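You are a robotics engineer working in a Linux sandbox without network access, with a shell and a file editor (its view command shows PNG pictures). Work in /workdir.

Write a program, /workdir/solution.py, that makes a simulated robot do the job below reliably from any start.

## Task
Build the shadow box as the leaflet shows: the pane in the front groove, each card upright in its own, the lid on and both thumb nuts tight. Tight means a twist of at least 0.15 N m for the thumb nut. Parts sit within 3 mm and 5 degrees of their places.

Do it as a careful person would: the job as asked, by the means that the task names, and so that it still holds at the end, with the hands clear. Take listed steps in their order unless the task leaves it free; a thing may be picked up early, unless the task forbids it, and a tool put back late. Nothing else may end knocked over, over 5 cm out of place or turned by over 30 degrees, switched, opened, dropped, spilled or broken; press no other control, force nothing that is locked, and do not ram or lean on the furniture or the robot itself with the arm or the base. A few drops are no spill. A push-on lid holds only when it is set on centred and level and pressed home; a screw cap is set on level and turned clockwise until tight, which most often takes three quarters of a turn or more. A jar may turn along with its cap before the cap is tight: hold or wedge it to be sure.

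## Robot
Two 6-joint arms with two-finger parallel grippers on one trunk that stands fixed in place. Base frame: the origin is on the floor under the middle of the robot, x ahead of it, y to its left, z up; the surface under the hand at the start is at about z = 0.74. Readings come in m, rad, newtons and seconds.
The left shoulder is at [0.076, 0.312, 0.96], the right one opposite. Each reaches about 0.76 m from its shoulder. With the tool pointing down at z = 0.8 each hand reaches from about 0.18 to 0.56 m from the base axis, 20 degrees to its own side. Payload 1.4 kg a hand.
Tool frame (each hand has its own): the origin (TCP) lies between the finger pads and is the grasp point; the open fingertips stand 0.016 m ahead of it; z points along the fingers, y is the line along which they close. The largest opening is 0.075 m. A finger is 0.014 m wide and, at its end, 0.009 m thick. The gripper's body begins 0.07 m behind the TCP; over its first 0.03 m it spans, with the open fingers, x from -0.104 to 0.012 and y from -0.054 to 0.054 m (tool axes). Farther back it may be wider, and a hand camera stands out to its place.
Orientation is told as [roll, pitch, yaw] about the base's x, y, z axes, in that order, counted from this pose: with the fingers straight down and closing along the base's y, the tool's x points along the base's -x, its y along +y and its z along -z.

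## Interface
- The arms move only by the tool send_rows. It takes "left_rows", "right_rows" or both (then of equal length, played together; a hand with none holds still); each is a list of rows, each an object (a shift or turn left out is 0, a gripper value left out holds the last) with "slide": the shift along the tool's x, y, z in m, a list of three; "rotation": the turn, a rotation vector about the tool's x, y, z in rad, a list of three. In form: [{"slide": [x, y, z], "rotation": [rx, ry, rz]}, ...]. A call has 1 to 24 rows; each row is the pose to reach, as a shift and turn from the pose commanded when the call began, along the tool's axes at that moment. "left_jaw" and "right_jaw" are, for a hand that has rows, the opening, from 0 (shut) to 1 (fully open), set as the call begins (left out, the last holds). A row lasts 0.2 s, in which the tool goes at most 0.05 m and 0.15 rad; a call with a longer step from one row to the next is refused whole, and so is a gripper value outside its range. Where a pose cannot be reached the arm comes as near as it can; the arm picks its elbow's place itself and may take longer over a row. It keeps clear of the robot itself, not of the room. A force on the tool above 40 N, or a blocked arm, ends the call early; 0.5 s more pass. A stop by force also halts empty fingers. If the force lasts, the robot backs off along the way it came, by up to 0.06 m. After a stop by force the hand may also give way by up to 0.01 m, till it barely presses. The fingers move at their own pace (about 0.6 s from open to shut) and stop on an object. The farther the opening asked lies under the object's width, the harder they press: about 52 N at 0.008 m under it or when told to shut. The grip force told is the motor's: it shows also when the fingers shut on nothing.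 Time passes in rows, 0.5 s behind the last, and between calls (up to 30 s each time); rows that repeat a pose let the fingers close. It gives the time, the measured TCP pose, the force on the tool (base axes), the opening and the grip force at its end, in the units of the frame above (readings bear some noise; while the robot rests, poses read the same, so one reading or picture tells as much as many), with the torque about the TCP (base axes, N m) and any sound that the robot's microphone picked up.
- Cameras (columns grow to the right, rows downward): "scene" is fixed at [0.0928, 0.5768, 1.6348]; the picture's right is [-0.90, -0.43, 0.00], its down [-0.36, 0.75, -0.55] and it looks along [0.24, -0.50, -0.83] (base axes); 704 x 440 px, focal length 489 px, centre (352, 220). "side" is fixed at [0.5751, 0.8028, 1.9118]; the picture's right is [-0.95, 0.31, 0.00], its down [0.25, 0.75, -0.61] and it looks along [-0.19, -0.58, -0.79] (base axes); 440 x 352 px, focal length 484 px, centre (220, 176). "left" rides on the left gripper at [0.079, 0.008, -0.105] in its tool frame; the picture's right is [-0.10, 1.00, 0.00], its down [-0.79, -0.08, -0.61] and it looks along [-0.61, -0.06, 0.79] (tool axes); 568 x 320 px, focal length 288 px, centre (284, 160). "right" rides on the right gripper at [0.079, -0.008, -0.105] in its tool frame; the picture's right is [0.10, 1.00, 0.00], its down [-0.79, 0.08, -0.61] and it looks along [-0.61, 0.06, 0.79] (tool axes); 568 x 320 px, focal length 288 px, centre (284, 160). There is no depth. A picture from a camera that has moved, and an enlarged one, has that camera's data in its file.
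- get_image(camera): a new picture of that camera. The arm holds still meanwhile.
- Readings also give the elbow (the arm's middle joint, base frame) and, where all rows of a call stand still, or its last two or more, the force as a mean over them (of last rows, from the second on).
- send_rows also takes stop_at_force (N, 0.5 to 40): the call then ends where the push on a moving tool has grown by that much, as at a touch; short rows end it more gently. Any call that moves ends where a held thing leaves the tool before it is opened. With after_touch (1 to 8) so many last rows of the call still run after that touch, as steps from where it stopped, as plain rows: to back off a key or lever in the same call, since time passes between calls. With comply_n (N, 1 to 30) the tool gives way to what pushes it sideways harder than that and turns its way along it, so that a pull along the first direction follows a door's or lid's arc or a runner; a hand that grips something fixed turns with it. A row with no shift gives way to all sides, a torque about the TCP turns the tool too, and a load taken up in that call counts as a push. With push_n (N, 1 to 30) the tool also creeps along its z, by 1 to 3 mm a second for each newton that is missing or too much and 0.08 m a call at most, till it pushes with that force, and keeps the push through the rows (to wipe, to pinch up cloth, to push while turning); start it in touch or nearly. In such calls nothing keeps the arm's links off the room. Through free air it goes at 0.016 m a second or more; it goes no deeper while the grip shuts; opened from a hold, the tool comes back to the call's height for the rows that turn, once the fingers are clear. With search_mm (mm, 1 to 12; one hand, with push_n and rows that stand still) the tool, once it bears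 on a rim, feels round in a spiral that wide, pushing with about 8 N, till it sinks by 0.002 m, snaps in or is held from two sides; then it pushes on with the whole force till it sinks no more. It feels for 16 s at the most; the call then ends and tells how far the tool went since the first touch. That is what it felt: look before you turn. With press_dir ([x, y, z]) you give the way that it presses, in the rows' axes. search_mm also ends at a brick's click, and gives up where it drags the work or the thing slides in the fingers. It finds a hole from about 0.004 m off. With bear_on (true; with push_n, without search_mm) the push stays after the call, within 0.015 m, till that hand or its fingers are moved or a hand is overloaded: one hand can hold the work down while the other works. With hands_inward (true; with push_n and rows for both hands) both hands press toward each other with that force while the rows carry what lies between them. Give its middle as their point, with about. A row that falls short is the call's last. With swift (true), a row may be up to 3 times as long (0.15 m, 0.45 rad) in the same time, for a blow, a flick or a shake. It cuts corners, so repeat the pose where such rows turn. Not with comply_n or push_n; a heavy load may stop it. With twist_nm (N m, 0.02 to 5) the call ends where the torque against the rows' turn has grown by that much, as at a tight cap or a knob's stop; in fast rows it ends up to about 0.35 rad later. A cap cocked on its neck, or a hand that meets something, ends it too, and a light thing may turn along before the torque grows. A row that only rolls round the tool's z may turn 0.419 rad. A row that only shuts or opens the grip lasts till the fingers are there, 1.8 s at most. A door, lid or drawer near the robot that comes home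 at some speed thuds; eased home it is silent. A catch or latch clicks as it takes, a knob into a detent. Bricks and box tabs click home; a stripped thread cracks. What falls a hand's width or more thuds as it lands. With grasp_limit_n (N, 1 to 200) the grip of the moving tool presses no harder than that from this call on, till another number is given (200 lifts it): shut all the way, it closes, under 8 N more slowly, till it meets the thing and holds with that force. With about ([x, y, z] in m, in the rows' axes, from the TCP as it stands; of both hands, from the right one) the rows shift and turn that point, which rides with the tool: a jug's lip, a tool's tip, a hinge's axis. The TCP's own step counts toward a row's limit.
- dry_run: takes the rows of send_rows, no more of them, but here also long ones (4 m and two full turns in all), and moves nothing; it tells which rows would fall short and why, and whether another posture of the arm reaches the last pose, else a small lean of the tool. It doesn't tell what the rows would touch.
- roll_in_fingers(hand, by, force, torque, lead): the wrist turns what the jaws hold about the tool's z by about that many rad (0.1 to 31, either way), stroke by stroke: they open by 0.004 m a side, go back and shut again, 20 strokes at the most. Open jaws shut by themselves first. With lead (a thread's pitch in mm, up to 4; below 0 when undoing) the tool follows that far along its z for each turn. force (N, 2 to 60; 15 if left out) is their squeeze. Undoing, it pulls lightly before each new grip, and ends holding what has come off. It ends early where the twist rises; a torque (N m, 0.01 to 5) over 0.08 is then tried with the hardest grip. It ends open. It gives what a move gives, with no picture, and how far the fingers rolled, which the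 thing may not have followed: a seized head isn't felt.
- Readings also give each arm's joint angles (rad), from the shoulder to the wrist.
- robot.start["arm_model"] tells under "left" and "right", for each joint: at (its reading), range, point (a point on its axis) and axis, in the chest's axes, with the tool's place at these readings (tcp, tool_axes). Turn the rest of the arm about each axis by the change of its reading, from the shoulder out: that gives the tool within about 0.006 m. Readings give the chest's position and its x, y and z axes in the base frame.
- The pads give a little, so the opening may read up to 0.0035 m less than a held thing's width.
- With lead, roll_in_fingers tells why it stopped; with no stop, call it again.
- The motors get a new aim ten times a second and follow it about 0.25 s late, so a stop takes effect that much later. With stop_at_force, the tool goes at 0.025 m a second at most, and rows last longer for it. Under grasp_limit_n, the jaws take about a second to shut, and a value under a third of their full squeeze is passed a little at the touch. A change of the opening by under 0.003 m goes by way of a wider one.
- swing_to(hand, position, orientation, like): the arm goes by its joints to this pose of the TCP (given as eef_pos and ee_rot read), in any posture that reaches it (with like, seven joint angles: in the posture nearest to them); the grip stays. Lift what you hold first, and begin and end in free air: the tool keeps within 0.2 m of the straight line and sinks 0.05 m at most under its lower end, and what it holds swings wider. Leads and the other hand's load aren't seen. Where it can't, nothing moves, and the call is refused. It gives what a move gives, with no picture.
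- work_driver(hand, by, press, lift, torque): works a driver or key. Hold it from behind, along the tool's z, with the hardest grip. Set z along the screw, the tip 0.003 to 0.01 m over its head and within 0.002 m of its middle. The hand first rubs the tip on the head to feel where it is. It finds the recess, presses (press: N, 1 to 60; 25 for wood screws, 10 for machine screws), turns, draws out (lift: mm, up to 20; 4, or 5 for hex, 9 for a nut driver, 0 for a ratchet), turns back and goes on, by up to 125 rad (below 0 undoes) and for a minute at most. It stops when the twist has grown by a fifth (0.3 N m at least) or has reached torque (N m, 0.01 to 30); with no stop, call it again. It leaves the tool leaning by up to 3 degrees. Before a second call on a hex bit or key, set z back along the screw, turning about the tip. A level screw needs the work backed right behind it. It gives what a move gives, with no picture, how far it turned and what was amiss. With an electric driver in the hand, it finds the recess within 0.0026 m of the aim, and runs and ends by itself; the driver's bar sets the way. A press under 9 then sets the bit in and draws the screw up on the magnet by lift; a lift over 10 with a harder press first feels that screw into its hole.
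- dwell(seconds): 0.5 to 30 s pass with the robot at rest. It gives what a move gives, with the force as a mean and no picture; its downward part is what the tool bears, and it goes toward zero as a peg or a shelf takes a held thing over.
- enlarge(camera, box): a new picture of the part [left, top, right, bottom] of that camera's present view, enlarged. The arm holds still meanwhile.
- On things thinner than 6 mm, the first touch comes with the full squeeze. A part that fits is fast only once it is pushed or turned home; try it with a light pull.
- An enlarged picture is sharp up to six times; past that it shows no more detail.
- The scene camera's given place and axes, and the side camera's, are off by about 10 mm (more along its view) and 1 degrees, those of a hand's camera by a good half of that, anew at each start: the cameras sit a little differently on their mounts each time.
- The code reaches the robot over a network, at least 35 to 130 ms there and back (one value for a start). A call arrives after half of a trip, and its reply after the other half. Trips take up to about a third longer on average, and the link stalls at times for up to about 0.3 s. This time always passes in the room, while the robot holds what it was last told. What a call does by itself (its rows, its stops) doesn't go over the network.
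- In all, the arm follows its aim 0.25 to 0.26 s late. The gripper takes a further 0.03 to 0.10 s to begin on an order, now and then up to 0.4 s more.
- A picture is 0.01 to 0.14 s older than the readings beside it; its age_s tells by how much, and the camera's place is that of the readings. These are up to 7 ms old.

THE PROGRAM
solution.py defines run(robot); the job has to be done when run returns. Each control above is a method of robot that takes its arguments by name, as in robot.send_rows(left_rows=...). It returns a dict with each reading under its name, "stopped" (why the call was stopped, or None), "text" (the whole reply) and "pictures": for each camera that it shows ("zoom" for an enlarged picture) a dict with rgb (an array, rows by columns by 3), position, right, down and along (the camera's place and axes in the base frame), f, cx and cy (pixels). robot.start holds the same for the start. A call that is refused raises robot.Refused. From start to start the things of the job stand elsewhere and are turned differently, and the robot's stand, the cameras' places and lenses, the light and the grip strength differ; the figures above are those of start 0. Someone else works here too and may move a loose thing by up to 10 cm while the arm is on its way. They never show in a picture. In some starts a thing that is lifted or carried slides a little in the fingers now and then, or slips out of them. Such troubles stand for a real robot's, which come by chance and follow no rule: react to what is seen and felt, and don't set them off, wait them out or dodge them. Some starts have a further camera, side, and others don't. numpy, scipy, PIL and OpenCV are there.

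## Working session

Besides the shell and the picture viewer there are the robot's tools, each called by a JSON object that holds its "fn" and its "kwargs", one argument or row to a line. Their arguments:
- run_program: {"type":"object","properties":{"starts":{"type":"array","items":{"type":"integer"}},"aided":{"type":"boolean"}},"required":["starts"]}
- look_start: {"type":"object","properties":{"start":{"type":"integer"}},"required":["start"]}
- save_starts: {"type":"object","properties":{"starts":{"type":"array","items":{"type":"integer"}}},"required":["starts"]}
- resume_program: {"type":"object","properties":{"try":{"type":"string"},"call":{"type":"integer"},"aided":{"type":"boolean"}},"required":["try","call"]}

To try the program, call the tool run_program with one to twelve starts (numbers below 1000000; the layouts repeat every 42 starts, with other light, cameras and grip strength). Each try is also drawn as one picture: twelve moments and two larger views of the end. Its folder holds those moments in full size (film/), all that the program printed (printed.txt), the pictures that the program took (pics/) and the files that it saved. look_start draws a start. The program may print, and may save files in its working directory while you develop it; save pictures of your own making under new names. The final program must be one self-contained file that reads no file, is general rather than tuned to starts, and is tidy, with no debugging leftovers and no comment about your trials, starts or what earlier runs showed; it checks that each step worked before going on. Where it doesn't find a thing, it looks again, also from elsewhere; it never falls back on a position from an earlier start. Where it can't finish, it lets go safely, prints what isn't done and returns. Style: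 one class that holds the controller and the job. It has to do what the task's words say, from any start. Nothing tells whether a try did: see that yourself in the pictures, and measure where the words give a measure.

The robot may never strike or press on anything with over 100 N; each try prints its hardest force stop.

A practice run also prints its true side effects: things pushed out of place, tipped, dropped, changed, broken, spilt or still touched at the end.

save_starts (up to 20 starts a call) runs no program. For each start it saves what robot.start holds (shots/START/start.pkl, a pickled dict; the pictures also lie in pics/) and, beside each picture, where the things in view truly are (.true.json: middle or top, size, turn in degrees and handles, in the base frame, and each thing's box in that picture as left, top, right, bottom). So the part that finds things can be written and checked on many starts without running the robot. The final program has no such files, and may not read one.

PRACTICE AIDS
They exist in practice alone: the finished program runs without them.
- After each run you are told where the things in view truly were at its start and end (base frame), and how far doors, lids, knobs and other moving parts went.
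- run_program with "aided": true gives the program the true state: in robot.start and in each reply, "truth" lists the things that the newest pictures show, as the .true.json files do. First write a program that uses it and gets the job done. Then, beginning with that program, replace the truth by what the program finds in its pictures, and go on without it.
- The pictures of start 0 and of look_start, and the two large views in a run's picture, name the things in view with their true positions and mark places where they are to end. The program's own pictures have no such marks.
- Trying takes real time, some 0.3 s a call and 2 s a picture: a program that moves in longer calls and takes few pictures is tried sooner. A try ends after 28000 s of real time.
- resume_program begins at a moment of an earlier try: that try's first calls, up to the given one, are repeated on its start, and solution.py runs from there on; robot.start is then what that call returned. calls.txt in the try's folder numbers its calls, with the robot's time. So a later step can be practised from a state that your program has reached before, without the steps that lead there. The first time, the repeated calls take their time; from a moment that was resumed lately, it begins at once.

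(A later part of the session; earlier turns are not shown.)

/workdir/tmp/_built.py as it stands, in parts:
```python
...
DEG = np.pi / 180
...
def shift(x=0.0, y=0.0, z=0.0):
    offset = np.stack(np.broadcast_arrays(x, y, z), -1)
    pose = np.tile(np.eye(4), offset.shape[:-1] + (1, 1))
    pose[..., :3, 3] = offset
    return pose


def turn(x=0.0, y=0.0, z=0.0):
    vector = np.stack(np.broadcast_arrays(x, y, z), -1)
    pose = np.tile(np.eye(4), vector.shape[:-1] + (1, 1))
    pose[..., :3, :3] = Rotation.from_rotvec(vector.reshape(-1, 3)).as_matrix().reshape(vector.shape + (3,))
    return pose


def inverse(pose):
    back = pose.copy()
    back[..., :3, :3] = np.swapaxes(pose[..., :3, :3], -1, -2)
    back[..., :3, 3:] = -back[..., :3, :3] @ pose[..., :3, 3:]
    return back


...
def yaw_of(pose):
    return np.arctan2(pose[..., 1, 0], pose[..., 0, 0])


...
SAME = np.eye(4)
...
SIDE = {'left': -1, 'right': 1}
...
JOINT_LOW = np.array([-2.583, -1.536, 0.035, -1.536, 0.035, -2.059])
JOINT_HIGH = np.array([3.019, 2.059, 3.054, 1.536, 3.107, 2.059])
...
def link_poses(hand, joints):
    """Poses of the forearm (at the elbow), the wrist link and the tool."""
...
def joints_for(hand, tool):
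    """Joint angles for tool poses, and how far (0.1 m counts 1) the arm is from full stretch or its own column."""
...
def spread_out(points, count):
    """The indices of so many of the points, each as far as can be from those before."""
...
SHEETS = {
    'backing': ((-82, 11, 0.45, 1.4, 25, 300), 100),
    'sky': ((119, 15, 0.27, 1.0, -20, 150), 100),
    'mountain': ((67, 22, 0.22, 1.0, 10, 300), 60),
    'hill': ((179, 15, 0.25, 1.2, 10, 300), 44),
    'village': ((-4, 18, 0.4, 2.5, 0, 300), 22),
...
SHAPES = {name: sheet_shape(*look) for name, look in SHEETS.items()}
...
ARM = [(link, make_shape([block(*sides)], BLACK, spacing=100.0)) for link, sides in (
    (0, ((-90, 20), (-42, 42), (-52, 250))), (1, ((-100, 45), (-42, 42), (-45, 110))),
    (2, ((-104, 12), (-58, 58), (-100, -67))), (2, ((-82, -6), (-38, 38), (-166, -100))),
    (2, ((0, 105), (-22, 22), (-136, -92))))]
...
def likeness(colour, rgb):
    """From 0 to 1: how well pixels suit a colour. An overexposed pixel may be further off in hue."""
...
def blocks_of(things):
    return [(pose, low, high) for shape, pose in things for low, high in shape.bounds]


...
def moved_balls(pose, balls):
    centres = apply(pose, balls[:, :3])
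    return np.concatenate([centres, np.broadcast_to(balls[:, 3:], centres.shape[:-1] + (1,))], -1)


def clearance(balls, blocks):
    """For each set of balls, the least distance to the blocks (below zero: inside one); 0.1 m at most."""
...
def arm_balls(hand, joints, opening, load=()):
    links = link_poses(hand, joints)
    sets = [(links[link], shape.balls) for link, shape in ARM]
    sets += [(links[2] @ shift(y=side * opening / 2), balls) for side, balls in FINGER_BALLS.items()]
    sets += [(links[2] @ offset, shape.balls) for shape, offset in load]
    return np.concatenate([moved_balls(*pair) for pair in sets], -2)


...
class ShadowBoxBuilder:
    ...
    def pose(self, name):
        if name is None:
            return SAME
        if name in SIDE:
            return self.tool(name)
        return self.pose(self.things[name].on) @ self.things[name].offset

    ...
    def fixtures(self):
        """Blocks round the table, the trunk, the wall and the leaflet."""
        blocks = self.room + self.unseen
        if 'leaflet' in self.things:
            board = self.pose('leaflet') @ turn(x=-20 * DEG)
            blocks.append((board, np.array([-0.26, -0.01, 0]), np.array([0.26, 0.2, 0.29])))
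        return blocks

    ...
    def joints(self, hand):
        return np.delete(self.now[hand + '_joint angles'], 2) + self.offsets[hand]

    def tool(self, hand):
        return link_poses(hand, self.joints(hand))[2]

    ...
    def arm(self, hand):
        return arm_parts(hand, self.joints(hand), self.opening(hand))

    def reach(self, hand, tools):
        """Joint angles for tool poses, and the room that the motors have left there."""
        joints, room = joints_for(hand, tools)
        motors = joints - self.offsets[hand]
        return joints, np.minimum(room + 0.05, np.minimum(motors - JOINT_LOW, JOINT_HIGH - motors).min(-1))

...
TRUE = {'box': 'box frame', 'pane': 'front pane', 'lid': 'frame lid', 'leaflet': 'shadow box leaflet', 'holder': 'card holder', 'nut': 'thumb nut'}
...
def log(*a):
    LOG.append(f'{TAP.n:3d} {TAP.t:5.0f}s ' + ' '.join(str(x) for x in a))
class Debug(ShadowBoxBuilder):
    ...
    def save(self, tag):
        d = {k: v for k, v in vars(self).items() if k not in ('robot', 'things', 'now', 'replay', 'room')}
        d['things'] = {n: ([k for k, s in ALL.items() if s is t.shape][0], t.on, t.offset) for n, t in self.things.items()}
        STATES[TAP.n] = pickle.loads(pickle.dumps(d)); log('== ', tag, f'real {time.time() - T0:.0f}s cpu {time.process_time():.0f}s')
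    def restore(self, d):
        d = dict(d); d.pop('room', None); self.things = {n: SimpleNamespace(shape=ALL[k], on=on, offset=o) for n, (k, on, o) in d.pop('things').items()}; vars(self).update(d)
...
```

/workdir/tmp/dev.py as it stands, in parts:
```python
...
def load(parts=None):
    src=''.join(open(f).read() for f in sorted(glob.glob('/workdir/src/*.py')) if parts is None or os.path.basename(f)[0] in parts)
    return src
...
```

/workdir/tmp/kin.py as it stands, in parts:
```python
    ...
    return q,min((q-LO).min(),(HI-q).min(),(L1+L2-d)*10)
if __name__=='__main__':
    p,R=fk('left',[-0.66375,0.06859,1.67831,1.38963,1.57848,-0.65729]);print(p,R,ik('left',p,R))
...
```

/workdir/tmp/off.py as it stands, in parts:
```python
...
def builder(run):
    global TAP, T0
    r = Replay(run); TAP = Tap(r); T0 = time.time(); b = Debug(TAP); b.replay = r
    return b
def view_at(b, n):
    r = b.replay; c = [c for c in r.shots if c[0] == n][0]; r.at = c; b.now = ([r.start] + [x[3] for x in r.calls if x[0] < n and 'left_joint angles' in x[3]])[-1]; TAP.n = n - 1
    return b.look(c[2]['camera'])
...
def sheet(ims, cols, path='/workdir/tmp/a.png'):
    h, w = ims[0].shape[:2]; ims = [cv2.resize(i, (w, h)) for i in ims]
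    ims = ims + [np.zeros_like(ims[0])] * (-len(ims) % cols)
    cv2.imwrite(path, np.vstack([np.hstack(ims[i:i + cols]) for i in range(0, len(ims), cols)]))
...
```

```bash
cd /workdir && python - <<'E'
exec(open('/workdir/tmp/off.py').read())
b = builder('/workdir/runs/028_start229')
b.restore(b.replay.states[81]); print({h: np.degrees(b.offsets[h]).round(1) for h in SIDE}, b.sag)
for c in b.replay.calls:
    if c[0] in (77, 78, 79): print(c[3]['text'][:900], '\n')
b.now = [c[3] for c in b.replay.calls if c[0] == 77][0]
t = b.tool('left')
for dz in (0, .02, .04, .067): print(dz, b.reach('left', shift(z=dz) @ t)[0] - b.offsets['left'], b.reach('left', shift(z=dz) @ t)[1])
E
grep -h "out of reach" runs/02[4-8]_start*/log.txt | cut -c1-230
```

```text
{'left': array([-1.1,  0.2,  0.4,  3.1,  1.4, -1.6]), 'right': array([ 1.2, -0.1,  0.5, -1. , -0. ,  0.6])} {'left': array([-0.0009,  0.022 , -0.0336,  0.0438, -0.0012, -0.0014]), 'right': array([-0.0014,  0.0029, -0.0051,  0.0049, -0.005 ,  0.0095])}
t: 143.7
left_eef_pos: [0.5746, 0.1467, 0.8557]
left_ee_rot: [0.061, -0.775, -1.623]
left_ft_force: [-2.6, -0.5, -1.0]
left_mean force: [-2.35, -0.13, -0.29]
left_wrist_torque: [-0.02, 0.01, 0.01]
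left_grip_width: 0.0014
left_finger_force: 51.6
left_joint angles: [0.133, 1.056, 0.0, 0.805, 1.121, 0.808, -1.401]
left_elbow: [0.3043, 0.2666, 1.0898]
right_eef_pos: [0.4836, -0.2456, 0.9007]
right_ee_rot: [0.007, 0.009, 1.255]
right_ft_force: [1.1, -0.2, -0.5]
right_mean force: [0.6, -0.07, -0.46]
right_wrist_torque: [-0.03, -0.03, 0.01]
right_grip_width: 0.0339
right_finger_force: 0.1
right_joint angles: [0.218, 0.74, 0.0, 1.127, 1.283, 1.574, -1.037]
right_elbow: [0.2511, -0.2554, 1.1543]
left joints allow a turn about the tool's z of: [0.524, -0.524]
chest position: [-0.0001, -0.0001, 0.96]
chest axes: [[1.0, 0.0, 0.0], [0.0, 1.0, 0.0], [0.0, 0.0, 1.0]] 

t: 145.3
left_eef_pos: [0.595, 0.1437, 0.9281]
left_ee_rot: [0.208, -0.779, -1.728]
left_ft_force: [-4.4, 0.1, -1.8]
left_wrist_torque: [-0.09, -0.39, -0.02]
left_grip_width: 0.0014
left_finger_force: 50.8
left_joint angles: [0.134, 1.112, 0.0, 0.421, 1.344, 0.808, -1.401]
left_elbow: [0.314, 0.2675, 1.0794]
right_eef_pos: [0.4836, -0.2455, 0.9008]
right_ee_rot: [0.007, 0.009, 1.255]
right_ft_force: [1.4, -0.1, -1.1]
right_wrist_torque: [0.0, -0.02, 0.0]
right_grip_width: 0.0339
right_finger_force: 0.1
right_joint angles: [0.218, 0.74, 0.0, 1.127, 1.283, 1.574, -1.037]
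right_elbow: [0.2511, -0.2554, 1.1543]
left joints allow a turn about the tool's z of: [0.524, 0.0]
chest position: [-0.0001, -0.0001, 0.96]
chest axes: [[1.0, 0.0, 0.0], [0.0, 1.0, 0.0], [0.0, 0.0, 1.0]] 

t: 147.4
left_eef_pos: [0.5999, 0.1429, 0.9131]
left_ee_rot: [0.208, -0.779, -1.728]
left_ft_force: [4.5, -0.7, -1.1]
left_mean force: [-13.99, 1.09, -4.21]
left_wrist_torque: [-0.01, 0.01, -0.02]
left_grip_width: 0.0071
left_finger_force: 0.1
left_joint angles: [0.134, 1.134, 0.0, 0.438, 1.304, 0.808, -1.401]
left_elbow: [0.3169, 0.2644, 1.0708]
left hand out of reach, approached as far as the arm can: row 1 (row 1: the arm can't take that pose from this posture; short by 0.0 m and 0.105 rad)
right_eef_pos: [0.4838, -0.2458, 0.9006]
right_ee_rot: [0.005, 0.009, 1.255]
right_ft_force: [0.0, -0.2, 0.1]
right_mean force: [0.85, 0.09, -0.43]
right_wrist_torque: [0.0, -0.03, -0.01]
right_grip_width: 0.0339
right_finger_force: 0.0
right_joint angles: [0.218, 0.742, 0.0, 1.127, 1.283, 1.576, -1.037]
right_elbow: [0.2531, -0.2587, 1.1559]
left joints allow a turn about the tool's z of: [0.524,  

0 [ 0.133  1.056  0.805  1.121  0.808 -1.401] 0.2588991093776066
0.02 [ 0.133   1.0527  0.7319  1.1973  0.808  -1.401 ] 0.20911306813607194
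0.04 [ 0.133   1.0634  0.6321  1.2865  0.808  -1.401 ] 0.15190702234444625
0.067 [ 0.133   1.1376  0.3779  1.4666  0.808  -1.401 ] 0.06335189300346152
316   638s   ! send_rows | left hand out of reach, approached as far as the arm can: row 21 (row 21: the arm would meet the other arm; short by 0.007 m and 0.017 rad) head pan, tilt: [-0.077, 1.054]
319   657s   ! send_rows | left hand out of reach, approached as far as the arm can: row 14 (row 14: the arm would meet the other arm; short by 0.013 m and 0.052 rad) head pan, tilt: [-0.077, 1.054]
321   660s   ! send_rows | left hand out of reach, approached as far as the arm can: row 4 (row 4: the arm would meet the other arm; short by 0.016 m and 0.07 rad) head pan, tilt: [-0.077, 1.054]
323   664s   ! send_rows | left hand out of reach, approached as far as the arm can: row 5 (row 5: the arm would meet the other arm; short by 0.011 m and 0.052 rad) head pan, tilt: [-0.077, 1.054]
291   524s   ! send_rows | right hand out of reach, approached as far as the arm can: row 13 (row 13: the arm would meet the other arm; short by 0.009 m and 0.105 rad)
294   533s   ! send_rows | right hand out of reach, approached as far as the arm can: row 8 (row 8: the arm would meet the other arm; short by 0.005 m and 0.017 rad)
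296   537s   ! send_rows | right hand out of reach, approached as far as the arm can: row 5 (row 5: the arm would meet the other arm; short by 0.033 m and 0.105 rad)
298   540s   ! send_rows | right hand out of reach, approached as far as the arm can: row 7 (row 7: the arm would meet the other arm; short by 0.006 m and 0.017 rad)
305   572s   ! send_rows | right hand out of reach, approached as far as the arm can: row 17 (row 17: the arm would meet the other arm; short by 0.016 m and 0.105 rad)
307   574s   ! send_rows | right hand out of reach, approached as far as the arm can: row 4 (row 4: the arm would meet the other arm; short by 0.01 m and 0.07 rad)
309   577s   ! send_rows | right hand out of reach, approached as far as the arm can: row 2 (row 2: the arm would meet the other arm; short by 0.007 m and 0.052 rad)
318   602s   ! send_rows | right hand out of reach, approached as far as the arm can: row 13 (row 13: the arm would meet the other arm; short by 0.007 m and 0.017 rad) the right forearm leant on something, up to 7 N hardest press 
478   951s   ! send_rows | right hand out of reach, approached as far as the arm can: row 1 (row 1: the arm would meet the robot's body; short by 0.005 m and 0.0 rad)
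479   952s   ! send_rows | right hand out of reach, approached as far as the arm can: row 1 (row 1: the arm would meet the robot's body; short by 0.012 m and 0.0 rad)
480   953s   ! send_rows | right hand out of reach, approached as far as the arm can: row 4 (row 4: the arm would meet the robot's body; short by 0.009 m and 0.0 rad)
481   956s   ! send_rows | right hand out of reach, approached as far as the arm can: row 11 (row 11: the arm would meet the robot's body; short by 0.006 m and 0.105 rad)
483   959s   ! send_rows | right hand out of reach, approached as far as the arm can: row 5 (row 5: the arm would meet the robot's body; short by 0.005 m and 0.07 rad)
491   972s   ! send_rows | right hand out of reach, approached as far as the arm can: row 7 (row 7: the arm would meet the robot's body; short by 0.022 m and 0.07 rad)
493   974s   ! send_rows | right hand out of reach, approached as far as the arm can: row 2 (row 2: the arm would meet the robot's body; short by 0.006 m and 0.035 rad)
494   975s   ! send_rows | right hand out of reach, approached as far as the arm can: row 1 (row 1: the arm would meet the robot's body; short by 0.009 m and 0.0 rad)
495   976s   ! send_rows | right hand out of reach, approached as far as the arm can: row 1 (row 1: the arm would meet the robot's body; short by 0.013 m and 0.0 rad)
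496   977s   ! send_rows | right hand out of reach, approached as far as the arm can: row 1 (row 1: the arm would meet the robot's body; short by 0.013 m and 0.0 rad)
497   978s   ! send_rows | right hand out of reach, approached as far as the arm can: row 1 (row 1: the arm would meet the robot's body; short by 0.002 m and 0.052 rad)
320   615s   ! send_rows | left hand out of reach, approached as far as the arm can: row 2 (row 2: the arm would meet the other arm; short by 0.032 m and 0.122 rad)
322   618s   ! send_rows | left hand out of reach, approached as far as the arm can: row 2 (row 2: the arm would meet the other arm; short by 0.009 m and 0.035 rad)
324   621s   ! send_rows | left hand out of reach, approached as far as the arm can: row 2 (row 2: the arm would meet the other arm; short by 0.008 m and 0.035 rad)
328   641s   ! send_rows | left hand out of reach, approached as far as the arm can: row 15 (row 15: the arm would meet the other arm; short by 0.015 m and 0.07 rad)
330   644s   ! send_rows | left hand out of reach, approached as far as the arm can: row 2 (row 2: the arm would meet the other arm; short by 0.015 m and 0.07 rad)
332   647s   ! send_rows | left hand out of reach, approached as far as the arm can: row 2 (row 2: the arm would meet the other arm; short by 0.022 m and 0.105 rad)
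377   788s   ! send_rows | left hand out of reach, approached as far as the arm can: row 12 (row 12: the arm would meet the other arm; short by 0.003 m and 0.017 rad)
379   791s   ! send_rows | left hand out of reach, approached as far as the arm can: row 2 (row 2: the arm would meet the other arm; short by 0.026 m and 0.122 rad)
381   795s   ! send_rows | left hand out of reach, approached as far as the arm can: row 2 (row 2: the arm would meet the other arm; short by 0.025 m and 0.122 rad)
314   584s   ! send_rows | left hand out of reach, approached as far as the arm can: row 1 (row 1: the arm would meet the other arm; short by 0.012 m and 0.105 rad)
316   586s   ! send_rows | left hand out of reach, approached as far as the arm can: row 1 (row 1: the arm would meet the other arm; short by 0.012 m and 0.122 rad)
318   588s   ! send_rows | left hand out of reach, approached as far as the arm can: row 1 (row 1: the arm would meet the other arm; short by 0.013 m and 0.122 rad)
139   253s   ! send_rows | right hand out of reach, approached as far as the arm can: row 6 (row 6: the arm would meet the robot's body; short by 0.016 m and 0.035 rad)
141   256s   ! send_rows | right hand out of reach, approached as far as the arm can: row 3 (row 3: the arm would meet the robot's body; short by 0.012 m and 0.07 rad)
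500   878s   ! send_rows | right hand out of reach, approached as far as the arm can: row 5 (row 5: the arm would meet the robot's body; short by 0.012 m and 0.0 rad)
 59   132s   ! send_rows | right hand out of reach, approached as far as the arm can: row 1 (row 1: the arm can't take that pose from this posture; short by 0.0 m and 0.052 rad)
171   316s STUCK the second nut or its place is out of reach
294   511s   ! send_rows | left hand out of reach, approached as far as the arm can: row 2 (row 2: the arm would meet the robot's body; short by 0.002 m and 0.087 rad)
125   236s   ! send_rows | left hand out of reach, approached as far as the arm can: row 10 (row 10: the arm would meet the robot's body; short by 0.007 m and 0.14 rad)
127   239s   ! send_rows | left hand out of reach, approached as far as the arm can: row 4 (row 4: the arm would meet the robot's body; short by 0.005 m and 0.105 rad)
129   243s   ! send_rows | left hand out of reach, approached as far as the arm can: row 5 (row 5: the arm would meet the robot's body; short by 0.009 m and 0.122 rad)
133   247s   ! send_rows | left hand out of reach, approached as far as the arm can: row 5 (row 5: the arm would meet the robot's body; short by 0.004 m and 0.105 rad)
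135   250s   ! send_rows | left hand out of reach, approached as far as the arm can: row 3 (row 3: the arm would meet the robot's body; short by 0.007 m and 0.14 rad)
137   252s   ! send_rows | left hand out of reach, approached as far as the arm can: row 2 (row 2: the arm would meet the robot's body; short by 0.002 m and 0.052 rad)
162   294s   ! send_rows | right hand out of reach, approached as far as the arm can: row 5 (row 5: the arm would meet the robot's body; short by 0.001 m and 0.07 rad)
182   325s   ! send_rows | right hand out of reach, approached as far as the arm can: row 16 (row 16: the arm would meet the robot's body; short by 0.004 m and 0.07 rad)
185   327s   ! send_rows | right hand out of reach, approached as far as the arm can: row 1 (row 1: the arm would meet the robot's body; short by 0.004 m and 0.122 rad)
187   330s   ! send_rows | right hand out of reach, approached as far as the arm can: row 7 (row 7: the arm would meet the robot's body; short by 0.003 m and 0.052 rad)
108   234s   ! send_rows | right hand out of reach, approached as far as the arm can: row 2 (row 2: the arm would meet the robot's body; short by 0.009 m and 0.105 rad)
121   252s   ! send_rows | right hand out of reach, approached as far as the arm can: row 13 (row 13: the arm would meet the robot's body; short by 0.009 m and 0.157 rad)
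123   255s   ! send_rows | right hand out of reach, approached as far as the arm can: row 3 (row 3: the arm would meet the robot's body; short by 0.008 m and 0.14 rad)
125   259s   ! send_rows | right hand out of reach, approached as far as the arm can: row 3 (row 3: the arm would meet the robot's body; short by 0.008 m and 0.122 rad)
126   260s STUCK the second nut or its place is out of reach
125   241s   ! send_rows | left hand out of reach, approached as far as the arm can: row 8 (row 8: the arm would meet the robot's body; short by 0.004 m and 0.052 rad)
127   244s   ! send_rows | left hand out of reach, approached as far as the arm can: row 2 (row 2: the arm would meet the robot's body; short by 0.005 m and 0.052 rad)
129   250s   ! send_rows | left hand out of reach, approached as far as the arm can: row 13 (row 13: the arm would meet the robot's body; short by 0.005 m and 0.052 rad)
163   302s STUCK the second nut or its place is out of reach
132   250s   ! send_rows | right hand out of reach, approached as far as the arm can: row 24 (row 24: the arm would meet the robot's body; short by 0.003 m and 0.07 rad)
133   251s   ! send_rows | right hand out of reach, approached as far as the arm can: row 3 (row 3: the arm would meet the robot's body; short by 0.003 m and 0.105 rad)
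135   254s   ! send_rows | right hand out of reach, approached as far as the arm can: row 6 (row 6: the arm would meet the robot's body; short by 0.004 m and 0.14 rad)
137   257s   ! send_rows | right hand out of reach, approached as far as the arm can: row 3 (row 3: the arm would meet the robot's body; short by 0.002 m and 0.07 rad)
151   293s   ! send_rows | right hand out of reach, approached as far as the arm can: row 9 (row 9: the arm would meet the robot's body; short by 0.011 m and 0.087 rad)
153   296s   ! send_rows | right hand out of reach, approached as far as the arm can: row 3 (row 3: the arm would meet the robot's body; short by 0.008 m and 0.105 rad)
155   299s   ! send_rows | right hand out of reach, approached as far as the arm can: row 2 (row 2: the arm would meet the robot's body; short by 0.005 m and 0.052 rad)
159   302s   ! send_rows | right hand out of reach, approached as far as the arm can: row 2 (row 2: the arm would meet the robot's body; short by 0.008 m and 0.105 rad)
323   575s   ! send_rows | right hand out of reach, approached as far as the arm can: row 15 (row 15: the arm would meet the robot's body; short by 0.002 m and 0.157 rad)
325   577s   ! send_rows | right hand out of reach, approached as far as the arm can: row 3 (row 3: the arm would meet the robot's body; short by 0.002 m and 0.157 rad)
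327   580s   ! send_rows | right hand out of reach, approached as far as the arm can: row 2 (row 2: the arm would meet the robot's body; short by 0.001 m and 0.052 rad)
 79   147s   ! send_rows | left hand out of reach, approached as far as the arm can: row 1 (row 1: the arm can't take that pose from this posture; short by 0.0 m and 0.105 rad) stops so far: 1, the hardest at 40 N stopped in row 2
```

```bash
cd /workdir && for f in runs/02[678]_start*/log.txt; do n=$(grep -c "hand out of reach" $f); [ $n -gt 0 ] && { echo "== $f $n"; grep -A1 "hand out of reach" $f | grep -v "^--" | sed 's/approached as far as the arm can: row [0-9]* //; s/! send_rows |//' | cut -c1-150 | head -4; }; done; python - <<'E'
exec(open('/workdir/tmp/off.py').read())
import re
rows = []
for run in glob.glob('/workdir/runs/02[5-8]_start*'):
    if not os.path.exists(run + '/dump.pkl'): continue
    for c in pickle.load(open(run + '/dump.pkl', 'rb'))[1]:
        r = c[3]
        for h in SIDE:
            m = re.search(h + r" joints allow a turn about the tool's z of: \[(.*), (.*)\]", r.get('text', ''))
            if m and h + '_joint angles' in r: rows.append([SIDE[h], *np.delete(r[h + '_joint angles'], 2), float(m[1]), float(m[2]), r[h + '_grip_width']])
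rows = np.array(rows); np.save('/workdir/tmp/allow.npy', rows); print(rows.shape)
s = rows[:, 0]; q6 = rows[:, 6]
up = np.where(s > 0, JOINT_HIGH[5] - q6, q6 - JOINT_LOW[5]); dn = np.where(s > 0, q6 - JOINT_LOW[5], JOINT_HIGH[5] - q6)
for a, b in ((up, dn), (dn, up)):
    odd = (rows[:, 7] < np.minimum(a, .524) - .12) | (-rows[:, 8] < np.minimum(b, .524) - .12); print(odd.sum())
E
```

```text
== runs/026_start175/log.txt 2
139   253s    right hand out of reach, (row 6: the arm would meet the robot's body; short by 0.016 m and 0.035 rad)
141   256s    right hand out of reach, (row 3: the arm would meet the robot's body; short by 0.012 m and 0.07 rad)
143   259s     travel r [0.207 -0.166 0.981] left [-1.4 1.3 -0.4] room 0.11 free 27 w 74.9
== runs/027_start140/log.txt 1
500   878s    right hand out of reach, (row 5: the arm would meet the robot's body; short by 0.012 m and 0.0 rad)
500   878s     slide r [0.0 0.0 130.0] left [20.4 -0.1 -68.6][-0.1 1.4 0.2] F [3.3 0.7 -1.0] w 23.0
== runs/028_start220/log.txt 1
 59   132s    right hand out of reach, (row 1: the arm can't take that pose from this posture; short by 0.0 m and 0.052 rad)
 60   133s     slide r [0.0 0.0 60.0] left [-13.0 19.3 2.6][-2.6 -1.7 -0.3] F [-0.6 -0.2 -1.9] w 50.3
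== runs/028_start222/log.txt 1
294   511s    left hand out of reach, (row 2: the arm would meet the robot's body; short by 0.002 m and 0.087 rad)
294   511s     travel l [0.125 0.211 0.928] left [1.0 -9.9 -10.8] room 0.26 free 53 w 74.6
== runs/028_start223/log.txt 10
125   236s    left hand out of reach, (row 10: the arm would meet the robot's body; short by 0.007 m and 0.14 rad)
127   239s    left hand out of reach, (row 4: the arm would meet the robot's body; short by 0.005 m and 0.105 rad)
129   243s    left hand out of reach, (row 5: the arm would meet the robot's body; short by 0.009 m and 0.122 rad)
130   245s TRAVEL FAILED l [0.148 0.137 0.975] left [-40.5 -68.4 42.4] room 0.34 free 43 w 74.8
== runs/028_start224/log.txt 4
108   234s    right hand out of reach, (row 2: the arm would meet the robot's body; short by 0.009 m and 0.105 rad)
110   239s     travel r [0.325 -0.242 0.928] left [0.4 -1.1 2.3] room 0.11 free 48 w 74.9
121   252s    right hand out of reach, (row 13: the arm would meet the robot's body; short by 0.009 m and 0.157 rad)
123   255s    right hand out of reach, (row 3: the arm would meet the robot's body; short by 0.008 m and 0.14 rad)
== runs/028_start225/log.txt 3
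125   241s    left hand out of reach, (row 8: the arm would meet the robot's body; short by 0.004 m and 0.052 rad)
127   244s    left hand out of reach, (row 2: the arm would meet the robot's body; short by 0.005 m and 0.052 rad)
129   250s    left hand out of reach, (row 13: the arm would meet the robot's body; short by 0.005 m and 0.052 rad)
129   250s     travel l [0.213 0.234 0.936] left [-0.1 -1.6 -4.3] room 0.30 free 48 w 75.0
== runs/028_start226/log.txt 4
132   250s    right hand out of reach, (row 24: the arm would meet the robot's body; short by 0.003 m and 0.07 rad)
133   251s    right hand out of reach, (row 3: the arm would meet the robot's body; short by 0.003 m and 0.105 rad)
134   252s     slide r [0.0 0.0 30.0] left [2.9 -0.0 -1.2][-0.2 0.5 0.2] F [-0.8 -0.7 -0.6] w 75.0
135   254s    right hand out of reach, (row 6: the arm would meet the robot's body; short by 0.004 m and 0.14 rad)
== runs/028_start227/log.txt 4
151   293s    right hand out of reach, (row 9: the arm would meet the robot's body; short by 0.011 m and 0.087 rad)
153   296s    right hand out of reach, (row 3: the arm would meet the robot's body; short by 0.008 m and 0.105 rad)
155   299s    right hand out of reach, (row 2: the arm would meet the robot's body; short by 0.005 m and 0.052 rad)
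156   300s TRAVEL FAILED r [0.137 -0.355 0.928] left [-52.0 4.3 -29.8] room 0.22 free 19 w 74.5
== runs/028_start228/log.txt 3
323   575s    right hand out of reach, (row 15: the arm would meet the robot's body; short by 0.002 m and 0.157 rad)
325   577s    right hand out of reach, (row 3: the arm would meet the robot's body; short by 0.002 m and 0.157 rad)
327   580s    right hand out of reach, (row 2: the arm would meet the robot's body; short by 0.001 m and 0.052 rad)
328   581s TRAVEL FAILED r [0.187 -0.255 0.973] left [34.3 -3.7 16.7] room 0.13 free 72 w 74.9
== runs/028_start229/log.txt 1
 79   147s    left hand out of reach, (row 1: the arm can't take that pose from this posture; short by 0.0 m and 0.105 rad) stops so far: 1, the harde
 81   150s     slide l [0.0 0.0 5.0] left [1.5 -0.5 2.3][0.5 0.1 -0.3] F [-8.4 0.6 -2.7] w 34.4
(15939, 10)
2336
3789
```

```bash
cd /workdir && cat > tmp/sc.py <<'E'
exec(open('/workdir/tmp/off.py').read())
rows = np.load('/workdir/tmp/allow.npy'); rows = rows[np.unique(rows[:, :7].round(2), axis=0, return_index=True)[1]]
print(len(rows), np.unique(rows[:, 7]), np.unique(rows[:, 8]))
free, bad = [], []
for h in SIDE:
    r = rows[rows[:, 0] == SIDE[h]]; tools = link_poses(h, r[:, 1:7])[2]
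    free += [(SIDE[h], *q) for q in r[:, 1:7]]
    for col, sg in ((7, 1), (8, -1)):
        a = abs(r[:, col])
        q, room = joints_for(h, tools @ turn(z=sg * a)); free += [(SIDE[h], *x) for x in q[a > 0]]
        q, room = joints_for(h, tools @ turn(z=sg * (a + 0.262)))
        ok = (np.minimum(q - JOINT_LOW, JOINT_HIGH - q).min(1) > 0.02) & (a < .5)
        bad += [(SIDE[h], *x) for x in q[ok]]
free, bad = np.array(free), np.array(bad); print(len(free), len(bad)); pickle.dump((free, bad), open('/workdir/tmp/sc.pkl', 'wb'))
for h in SIDE:
    x = bad[bad[:, 0] == SIDE[h]][:, 1:]
    print(h); print(x[spread_out(x, 25)].round(2))
E
python tmp/sc.py
```

```text
12269 [0.    0.175 0.349 0.524 0.698 0.873 1.047 1.222 1.396 1.571 1.745 1.92  2.094 2.269 2.443 2.618 2.793 2.967 3.142 3.316 3.491 3.665 3.84  4.014 4.189 4.363 4.538] [-4.363 -4.189 -4.014 -3.84  -3.665 -3.491 -3.316 -3.142 -2.967 -2.793 -2.618 -2.443 -2.269 -2.094 -1.92  -1.745 -1.571 -1.396 -1.222 -1.047 -0.873 -0.698 -0.524 -0.349
 -0.175  0.   ]
35685 311
left
[[ 0.34 -0.5   2.56  0.66  0.94  0.04]
 [ 1.05  1.44  0.24  1.46  1.61  1.29]
 [ 0.13  1.21  0.24  1.43  0.81 -1.15]
 [ 0.51  0.06  1.54  1.44  1.6   1.23]
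 [ 0.93  0.67  1.48  0.33  1.17 -1.1 ]
 [-0.34 -0.81  2.61  1.1   1.08  1.64]
 [ 0.99  1.49  0.24  1.43  1.65 -0.27]
 [ 0.63 -0.93  2.62  0.98  1.39 -1.14]
 [ 1.08  0.15  1.76  0.71  2.12  0.47]
 [ 0.93 -0.71  2.41  1.32  1.82  1.21]
 [-0.62 -0.26  2.38  1.13  0.96 -0.28]
 [ 0.75  0.83  0.97  1.25  1.35  1.13]
 [ 1.07  1.05  0.24  1.44  2.19  0.58]
 [ 0.07  1.23  0.24  1.35  1.22 -0.28]
 [ 0.64  1.01  0.24  1.44  1.5  -1.36]
 [ 0.91 -0.94  2.49  0.76  1.45  0.16]
 [ 1.14  0.28  1.48  0.97  2.18  1.22]
 [ 0.32  1.01  0.24  1.51  1.54  1.3 ]
 [ 0.85 -0.07  1.71  1.42  1.56  0.51]
 [ 0.48 -0.85  2.58  0.96  1.33 -0.39]
 [ 0.79  1.06  0.24  1.25  1.7   1.51]
 [ 0.85  1.18  0.24  1.51  1.88  0.21]
 [ 0.    1.08  0.24  1.46  1.24 -0.78]
 [-0.05  1.32  0.24  1.37  0.88 -0.59]
 [-0.01 -0.92  2.49  1.31  1.15  1.47]]
right
[[-0.7  -0.24  2.52  0.65  0.79 -0.08]
 [ 1.03  1.31  0.24  1.49  1.68  0.87]
 [ 0.32 -0.94  2.58  1.06  1.3   1.97]
 [ 0.71 -0.28  2.42  1.32  1.88 -1.64]
 [-0.18  1.23  0.24  1.49  0.89 -0.97]
 [ 0.91  0.09  1.66  1.41  1.56  0.32]
 [ 0.39  0.36  2.53  0.49  1.47  1.06]
 [ 0.13  0.09  2.81  0.25  1.55 -1.89]
 [ 0.56  1.26  0.24  0.87  1.23 -0.18]
 [-0.36 -0.97  2.52  1.41  0.79  1.11]
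 [-0.35 -0.7   2.37  1.4   1.43 -1.74]
 [ 0.51 -0.74  2.31  1.41  1.6   0.73]
 [ 0.73 -0.46  2.33  1.45  2.01 -0.5 ]
 [ 0.06 -0.46  2.68  0.56  1.56  0.31]
 [-0.33 -0.03  2.75  0.42  1.55  1.74]
 [ 0.19  1.3   0.24  1.33  2.28  0.61]
 [ 0.83  0.34  1.87  0.91  1.75 -1.14]
 [ 0.61  0.33  2.4   0.63  1.44  0.  ]
 [ 0.67  1.18  0.24  1.47  1.08 -0.76]
 [-0.31 -0.83  2.46  0.92  1.1  -0.21]
 [ 0.62 -0.69  2.37  1.07  1.68  0.04]
 [-0.13  0.15  2.44  0.81  1.59  0.12]
 [ 0.63  0.79  0.24  1.48  1.3  -0.23]
 [-0.    1.17  0.24  1.47  1.73  0.83]
 [ 0.96  1.14  0.64  1.22  1.55  1.24]]
```

```bash
cd /workdir && cat tmp/m_dry.py | head -30; sed -n '/^ 5[4-9]/p;/^ 60/p' runs/028_start220/log.txt | cut -c1-200; python - <<'E'
exec(open('/workdir/tmp/off.py').read())
b = builder('/workdir/runs/028_start220')
for c in b.replay.calls:
    if 55 <= c[0] <= 61 and 'left_joint angles' in c[3]:
        r = c[3]; print(c[0], c[2], r['right_joint angles'], r['right_eef_pos'], r['right_wrist_torque'])
E
```

```text
def main(b):
    global VERBOSE; VERBOSE = False
    rng = np.random.default_rng(0); out = []
    b.unseen = []
    for h in SIDE: b.rest(h)
    def dry(hand, poses):
        origin = link_poses(hand, b.aim[hand])[2]
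        rows = [{'slide': s[:3].tolist(), 'rotation': s[3:].tolist()} for s in (step_between(origin, p) for p in poses)]
        try: return TAP.r.dry_run(**{hand + '_rows': rows})['text']
        except TAP.Refused as e: return 'REFUSED ' + str(e)
    for x, y in ((0.182, -0.187), (0.188, -0.315), (0.21, -0.33), (0.2, -0.1), (0.17, -0.25)):
        for tilt in (0, 15, 30):
            line = ''
            for yaw in range(-180, 180, 20):
                g = shift(x, y, TABLE + 0.003) @ turn(y=tilt * DEG) @ turn(z=yaw * DEG) @ shift(z=FINGERTIP) @ DOWN
                g = shift(x, y, TABLE + 0.003) @ turn(y=tilt * DEG) @ turn(z=yaw * DEG) @ shift(z=FINGERTIP) @ DOWN
                j, room = b.reach('right', g)
                if room < 0: line += ' -'; continue
                t = dry('right', [shift(0.08, 0, 0.2) @ g, shift(0.05, 0, 0.08) @ g, g]); out.append(('body', 'right', j, b.joints('left'), t))
                line += ' .' if 'every row' in t else ' B' if 'body' in t else ' x'
            print(x, y, f'{tilt:2d}', line)
    n = 0
    def rand(hand, xs, ys, zs):
        return standing(rng.uniform(*xs), -SIDE[hand] * rng.uniform(*ys), rng.uniform(-2.2, 2.2), rng.uniform(*zs)) @ DOWN @ turn(y=rng.uniform(-.5, .3)) @ turn(x=rng.uniform(-.2, .2))
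    while n < 500:
        hand = 'right'
        g = rand(hand, (0.15, 0.32), (0.03, 0.42), (0.755, 0.82)); j, room = b.reach(hand, g)
        if room < 0.05: continue
        c = clearance(arm_balls(hand, j, 0.075), b.room[1:])
        if not -0.04 < c < 0.04: continue
 54   126s     slide r [-7.0 -7.9 3.6] left [7.2 -5.8 -3.4][1.8 1.2 0.4] F [3.3 2.7 -9.5] w 24.3
 55   127s     slide r [-5.4 -7.6 3.1] left [4.0 -4.9 -2.7][1.4 0.6 -0.4] F [2.0 1.8 -10.3] w 24.3
 56   128s     slide r [-2.6 -5.8 2.6] left [1.3 -3.3 -3.2][1.2 0.3 -0.3] F [3.6 2.4 -10.8] w 24.3
 57   128s     slide r [-0.4 -3.6 3.2] left [1.4 -3.9 -1.6][1.1 0.3 -0.2] F [4.3 2.9 -10.6] w 24.3
 58   130s     slide r [0.0 0.0 -12.0] left [-0.0 -0.5 5.8][-0.2 0.6 0.1] F [1.4 5.4 0.8] w 24.3
 59   132s   ! send_rows | right hand out of reach, approached as far as the arm can: row 1 (row 1: the arm can't take that pose from this posture; short by 0.0 m and 0.052 rad)
 60   133s     slide r [0.0 0.0 60.0] left [-13.0 19.3 2.6][-2.6 -1.7 -0.3] F [-0.6 -0.2 -1.9] w 50.3
55 {'right_rows': 1} [0.778, 0.745, 0.0, 1.274, 1.059, 1.55, 0.494] [0.3434, 0.0141, 0.86] [0.82, 0.16, 0.04]
56 {'right_rows': 1} [0.778, 0.74, 0.0, 1.286, 1.059, 1.55, 0.492] [0.3415, 0.0119, 0.8592] [0.83, 0.2, 0.0]
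57 {'right_rows': 1} [0.78, 0.74, 0.0, 1.279, 1.066, 1.552, 0.492] [0.3412, 0.012, 0.8612] [0.81, 0.23, 0.03]
58 {'right_rows': 3} [0.784, 0.738, 0.0, 1.306, 1.033, 1.56, 0.494] [0.3411, 0.0125, 0.8551] [-0.51, 0.1, 0.18]
59 {'right_jaw': 0.6666666666666667, 'right_rows': 3} [0.785, 0.738, 0.0, 1.306, 1.03, 1.557, 0.494] [0.3414, 0.014, 0.855] [0.03, -0.01, 0.0]
60 {'right_rows': 5} [0.77, 0.658, 0.0, 1.192, 1.272, 1.583, 0.485] [0.3336, -0.0086, 0.9177] [0.02, 0.04, 0.02]
```

```bash
cd /workdir && cat > tmp/sc2.py <<'E'
exec(open('/workdir/tmp/off.py').read())
rows = np.load('/workdir/tmp/allow.npy'); rows = rows[np.unique(rows[:, :7].round(2), axis=0, return_index=True)[1]]
def selfgap(h, q):
    e, w, t = link_poses(h, q); rel = inverse(e) @ t
    return np.array([clearance(moved_balls(rel, s.balls), [(SAME, ARM[0][1].low, ARM[0][1].high)]) for l, s in ARM[2:]]).T
print(selfgap('left', np.array([[0.134, 1.112, 0.421, 1.344, 0.808, -1.401], [0.134, 1.16, 0.345, 1.51, 0.808, -1.401]])) * 1e3)
for h in SIDE:
    q = rows[rows[:, 0] == SIDE[h]][:, 1:7]; g = selfgap(h, q) * 1e3
    print(h, np.percentile(g, [0, 1, 10], axis=0).round()); print(q[np.argsort(g.min(1))[:6]].round(2)); print('q4 high, swung', q[(q[:, 3] > 1.38) & (abs(q[:, 4] - 1.57) > .6)][:8].round(2))
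b = builder('/workdir/runs/028_start229'); b.restore(b.replay.states[81]); b.now = [c[3] for c in b.replay.calls if c[0] == 78][0]
balls = arm_balls('left', b.joints('left'), 0.002)
print([round(1e3 * float(clearance(balls, [k]))) for k in b.fixtures()], b.pose('leaflet')[:3, 3], yaw_of(b.pose('leaflet')) / DEG)
print([t for c in b.replay.calls for t in c[3].get('truth', []) if 'leaflet' in t['name']][-1:])
print(clearance(balls, blocks_of(b.arm('right'))))
ims = [cv2.imread(b.replay.pic_of[n]) for n in (73, 82)]; sheet(ims, 2)
E
python tmp/sc2.py; ls runs/028_start229/film
```

```text
[[ 33.741  -15.4828  55.7038]
 [ 33.1068 -18.8418  55.1427]]
left [[ 32. -18.   6.]
 [ 35. -14.  15.]
 [ 46.  -6.  31.]]
[[-0.19  0.74  1.12  1.42  0.81 -0.85]
 [ 1.51  0.45  1.33  1.43  2.36  1.86]
 [ 1.51  0.44  1.33  1.42  2.36  1.86]
 [ 0.11  0.49  1.36  1.37  0.76  0.05]
 [ 0.11  0.49  1.36  1.37  0.77  0.04]
 [ 1.24  0.66  1.3   1.38  2.38  0.21]]
q4 high, swung [[-0.34 -0.07  1.71  1.38  0.78 -1.64]
 [-0.19  0.74  1.12  1.42  0.81 -0.85]
 [-0.1   0.84  0.76  1.47  0.86 -1.45]
 [-0.03  1.14  0.36  1.41  0.87 -1.19]
 [ 0.01  0.4   1.69  1.42  0.89 -0.62]
 [ 0.05  1.12  0.47  1.41  0.87 -1.34]
 [ 0.05  1.13  0.45  1.41  0.88 -1.35]
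 [ 0.05  1.15  0.41  1.43  0.88 -1.35]]
right [[ 32. -19.   4.]
 [ 37. -13.  18.]
 [ 46.  -5.  31.]]
[[-0.06 -0.04  1.95  1.4   0.78 -1.26]
 [-0.02  0.07  1.77  1.43  0.83 -1.42]
 [-0.02  0.07  1.77  1.42  0.83 -1.42]
 [-0.18 -0.15  2.1   1.39  0.74 -0.68]
 [-0.18 -0.15  2.09  1.39  0.74 -0.68]
 [-0.35 -0.93  2.48  1.39  0.78  0.7 ]]
q4 high, swung [[-0.35 -0.93  2.48  1.39  0.78  0.7 ]
 [-0.18 -0.15  2.09  1.39  0.74 -0.68]
 [-0.18 -0.15  2.1   1.39  0.74 -0.68]
 [-0.17  1.11  0.43  1.39  0.9  -1.2 ]
 [-0.17  1.12  0.44  1.39  0.89 -1.22]
 [-0.09  0.15  1.82  1.4   0.94 -0.4 ]
 [-0.08 -0.41  1.98  1.4   0.91 -0.54]
 [-0.06 -0.04  1.95  1.4   0.78 -1.26]]
[100, 100, 100, 100, 59] [0.644 0.01  0.74 ] -84.0
[{'name': 'shadow box leaflet', 'centre': [0.747, -0.004, 0.873], 'size': [0.42, 0.193, 0.265], 'yaw': -86.0, 'tilt': 0, 'foot_top_z': [0.74, 1.005]}]
0.1
00_0s.png
01_20s.png
02_37s.png
03_50s.png
04_95s.png
05_107s.png
06_137s.png
07_158s.png
08_189s.png
09_213s.png
10_261s.png
11_292s.png
```

```bash
cd /workdir && cat > tmp/dv.py <<'E'
exec(open('/workdir/tmp/off.py').read())
import re
def cases(kinds=None, runs='028'):
    for run in sorted(glob.glob(f'/workdir/runs/{runs}_start*')):
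        lines = [l for l in open(run + '/log.txt') if ' DROP ' in l]
        b = builder(run)
        for (n, st), l in zip([(n, st) for n, st in b.replay.states.items() if 'drop' in st], lines):
            hand, name = st['drop']
            if kinds and name not in kinds: continue
            ns = eval(re.search(r'views (\[.*?\])', l)[1]); b.restore(st)
            views = [view_at(b, k) for k in ns]
            key = TRUE.get(name.split()[-1], name + ' card')
            seen = [t for c in b.replay.calls if ns[0] <= c[0] <= ns[-1] for t in c[3].get('truth', []) if t['name'] == key]
            t = min(seen[-6:], key=lambda t: np.linalg.norm(b.pose(name)[:2, 3] - t['centre'][:2]))
            yield run, b, hand, name, views, t
if __name__ == '__main__':
    ims = []
    for run, b, hand, name, views, t in cases(SHEETS):
        if t['tilt'] > 5 and (t['tilt'] != 32 or len(ims) % 3 == 0):
            v = max(views, key=lambda v: likeness(SHAPES[name].colour, v.image).sum() * (v is not views[0]))
            im = np.clip(v.image, 0, 255).astype(np.uint8)[:, :, ::-1].copy(); cv2.putText(im, f"{run[-3:]} {name} {t['tilt']}", (5, 15), 0, .5, (0, 255, 255)); ims.append(im)
    sheet(ims[:12], 3)
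E
python tmp/dv.py
```

```text
(no output)
```

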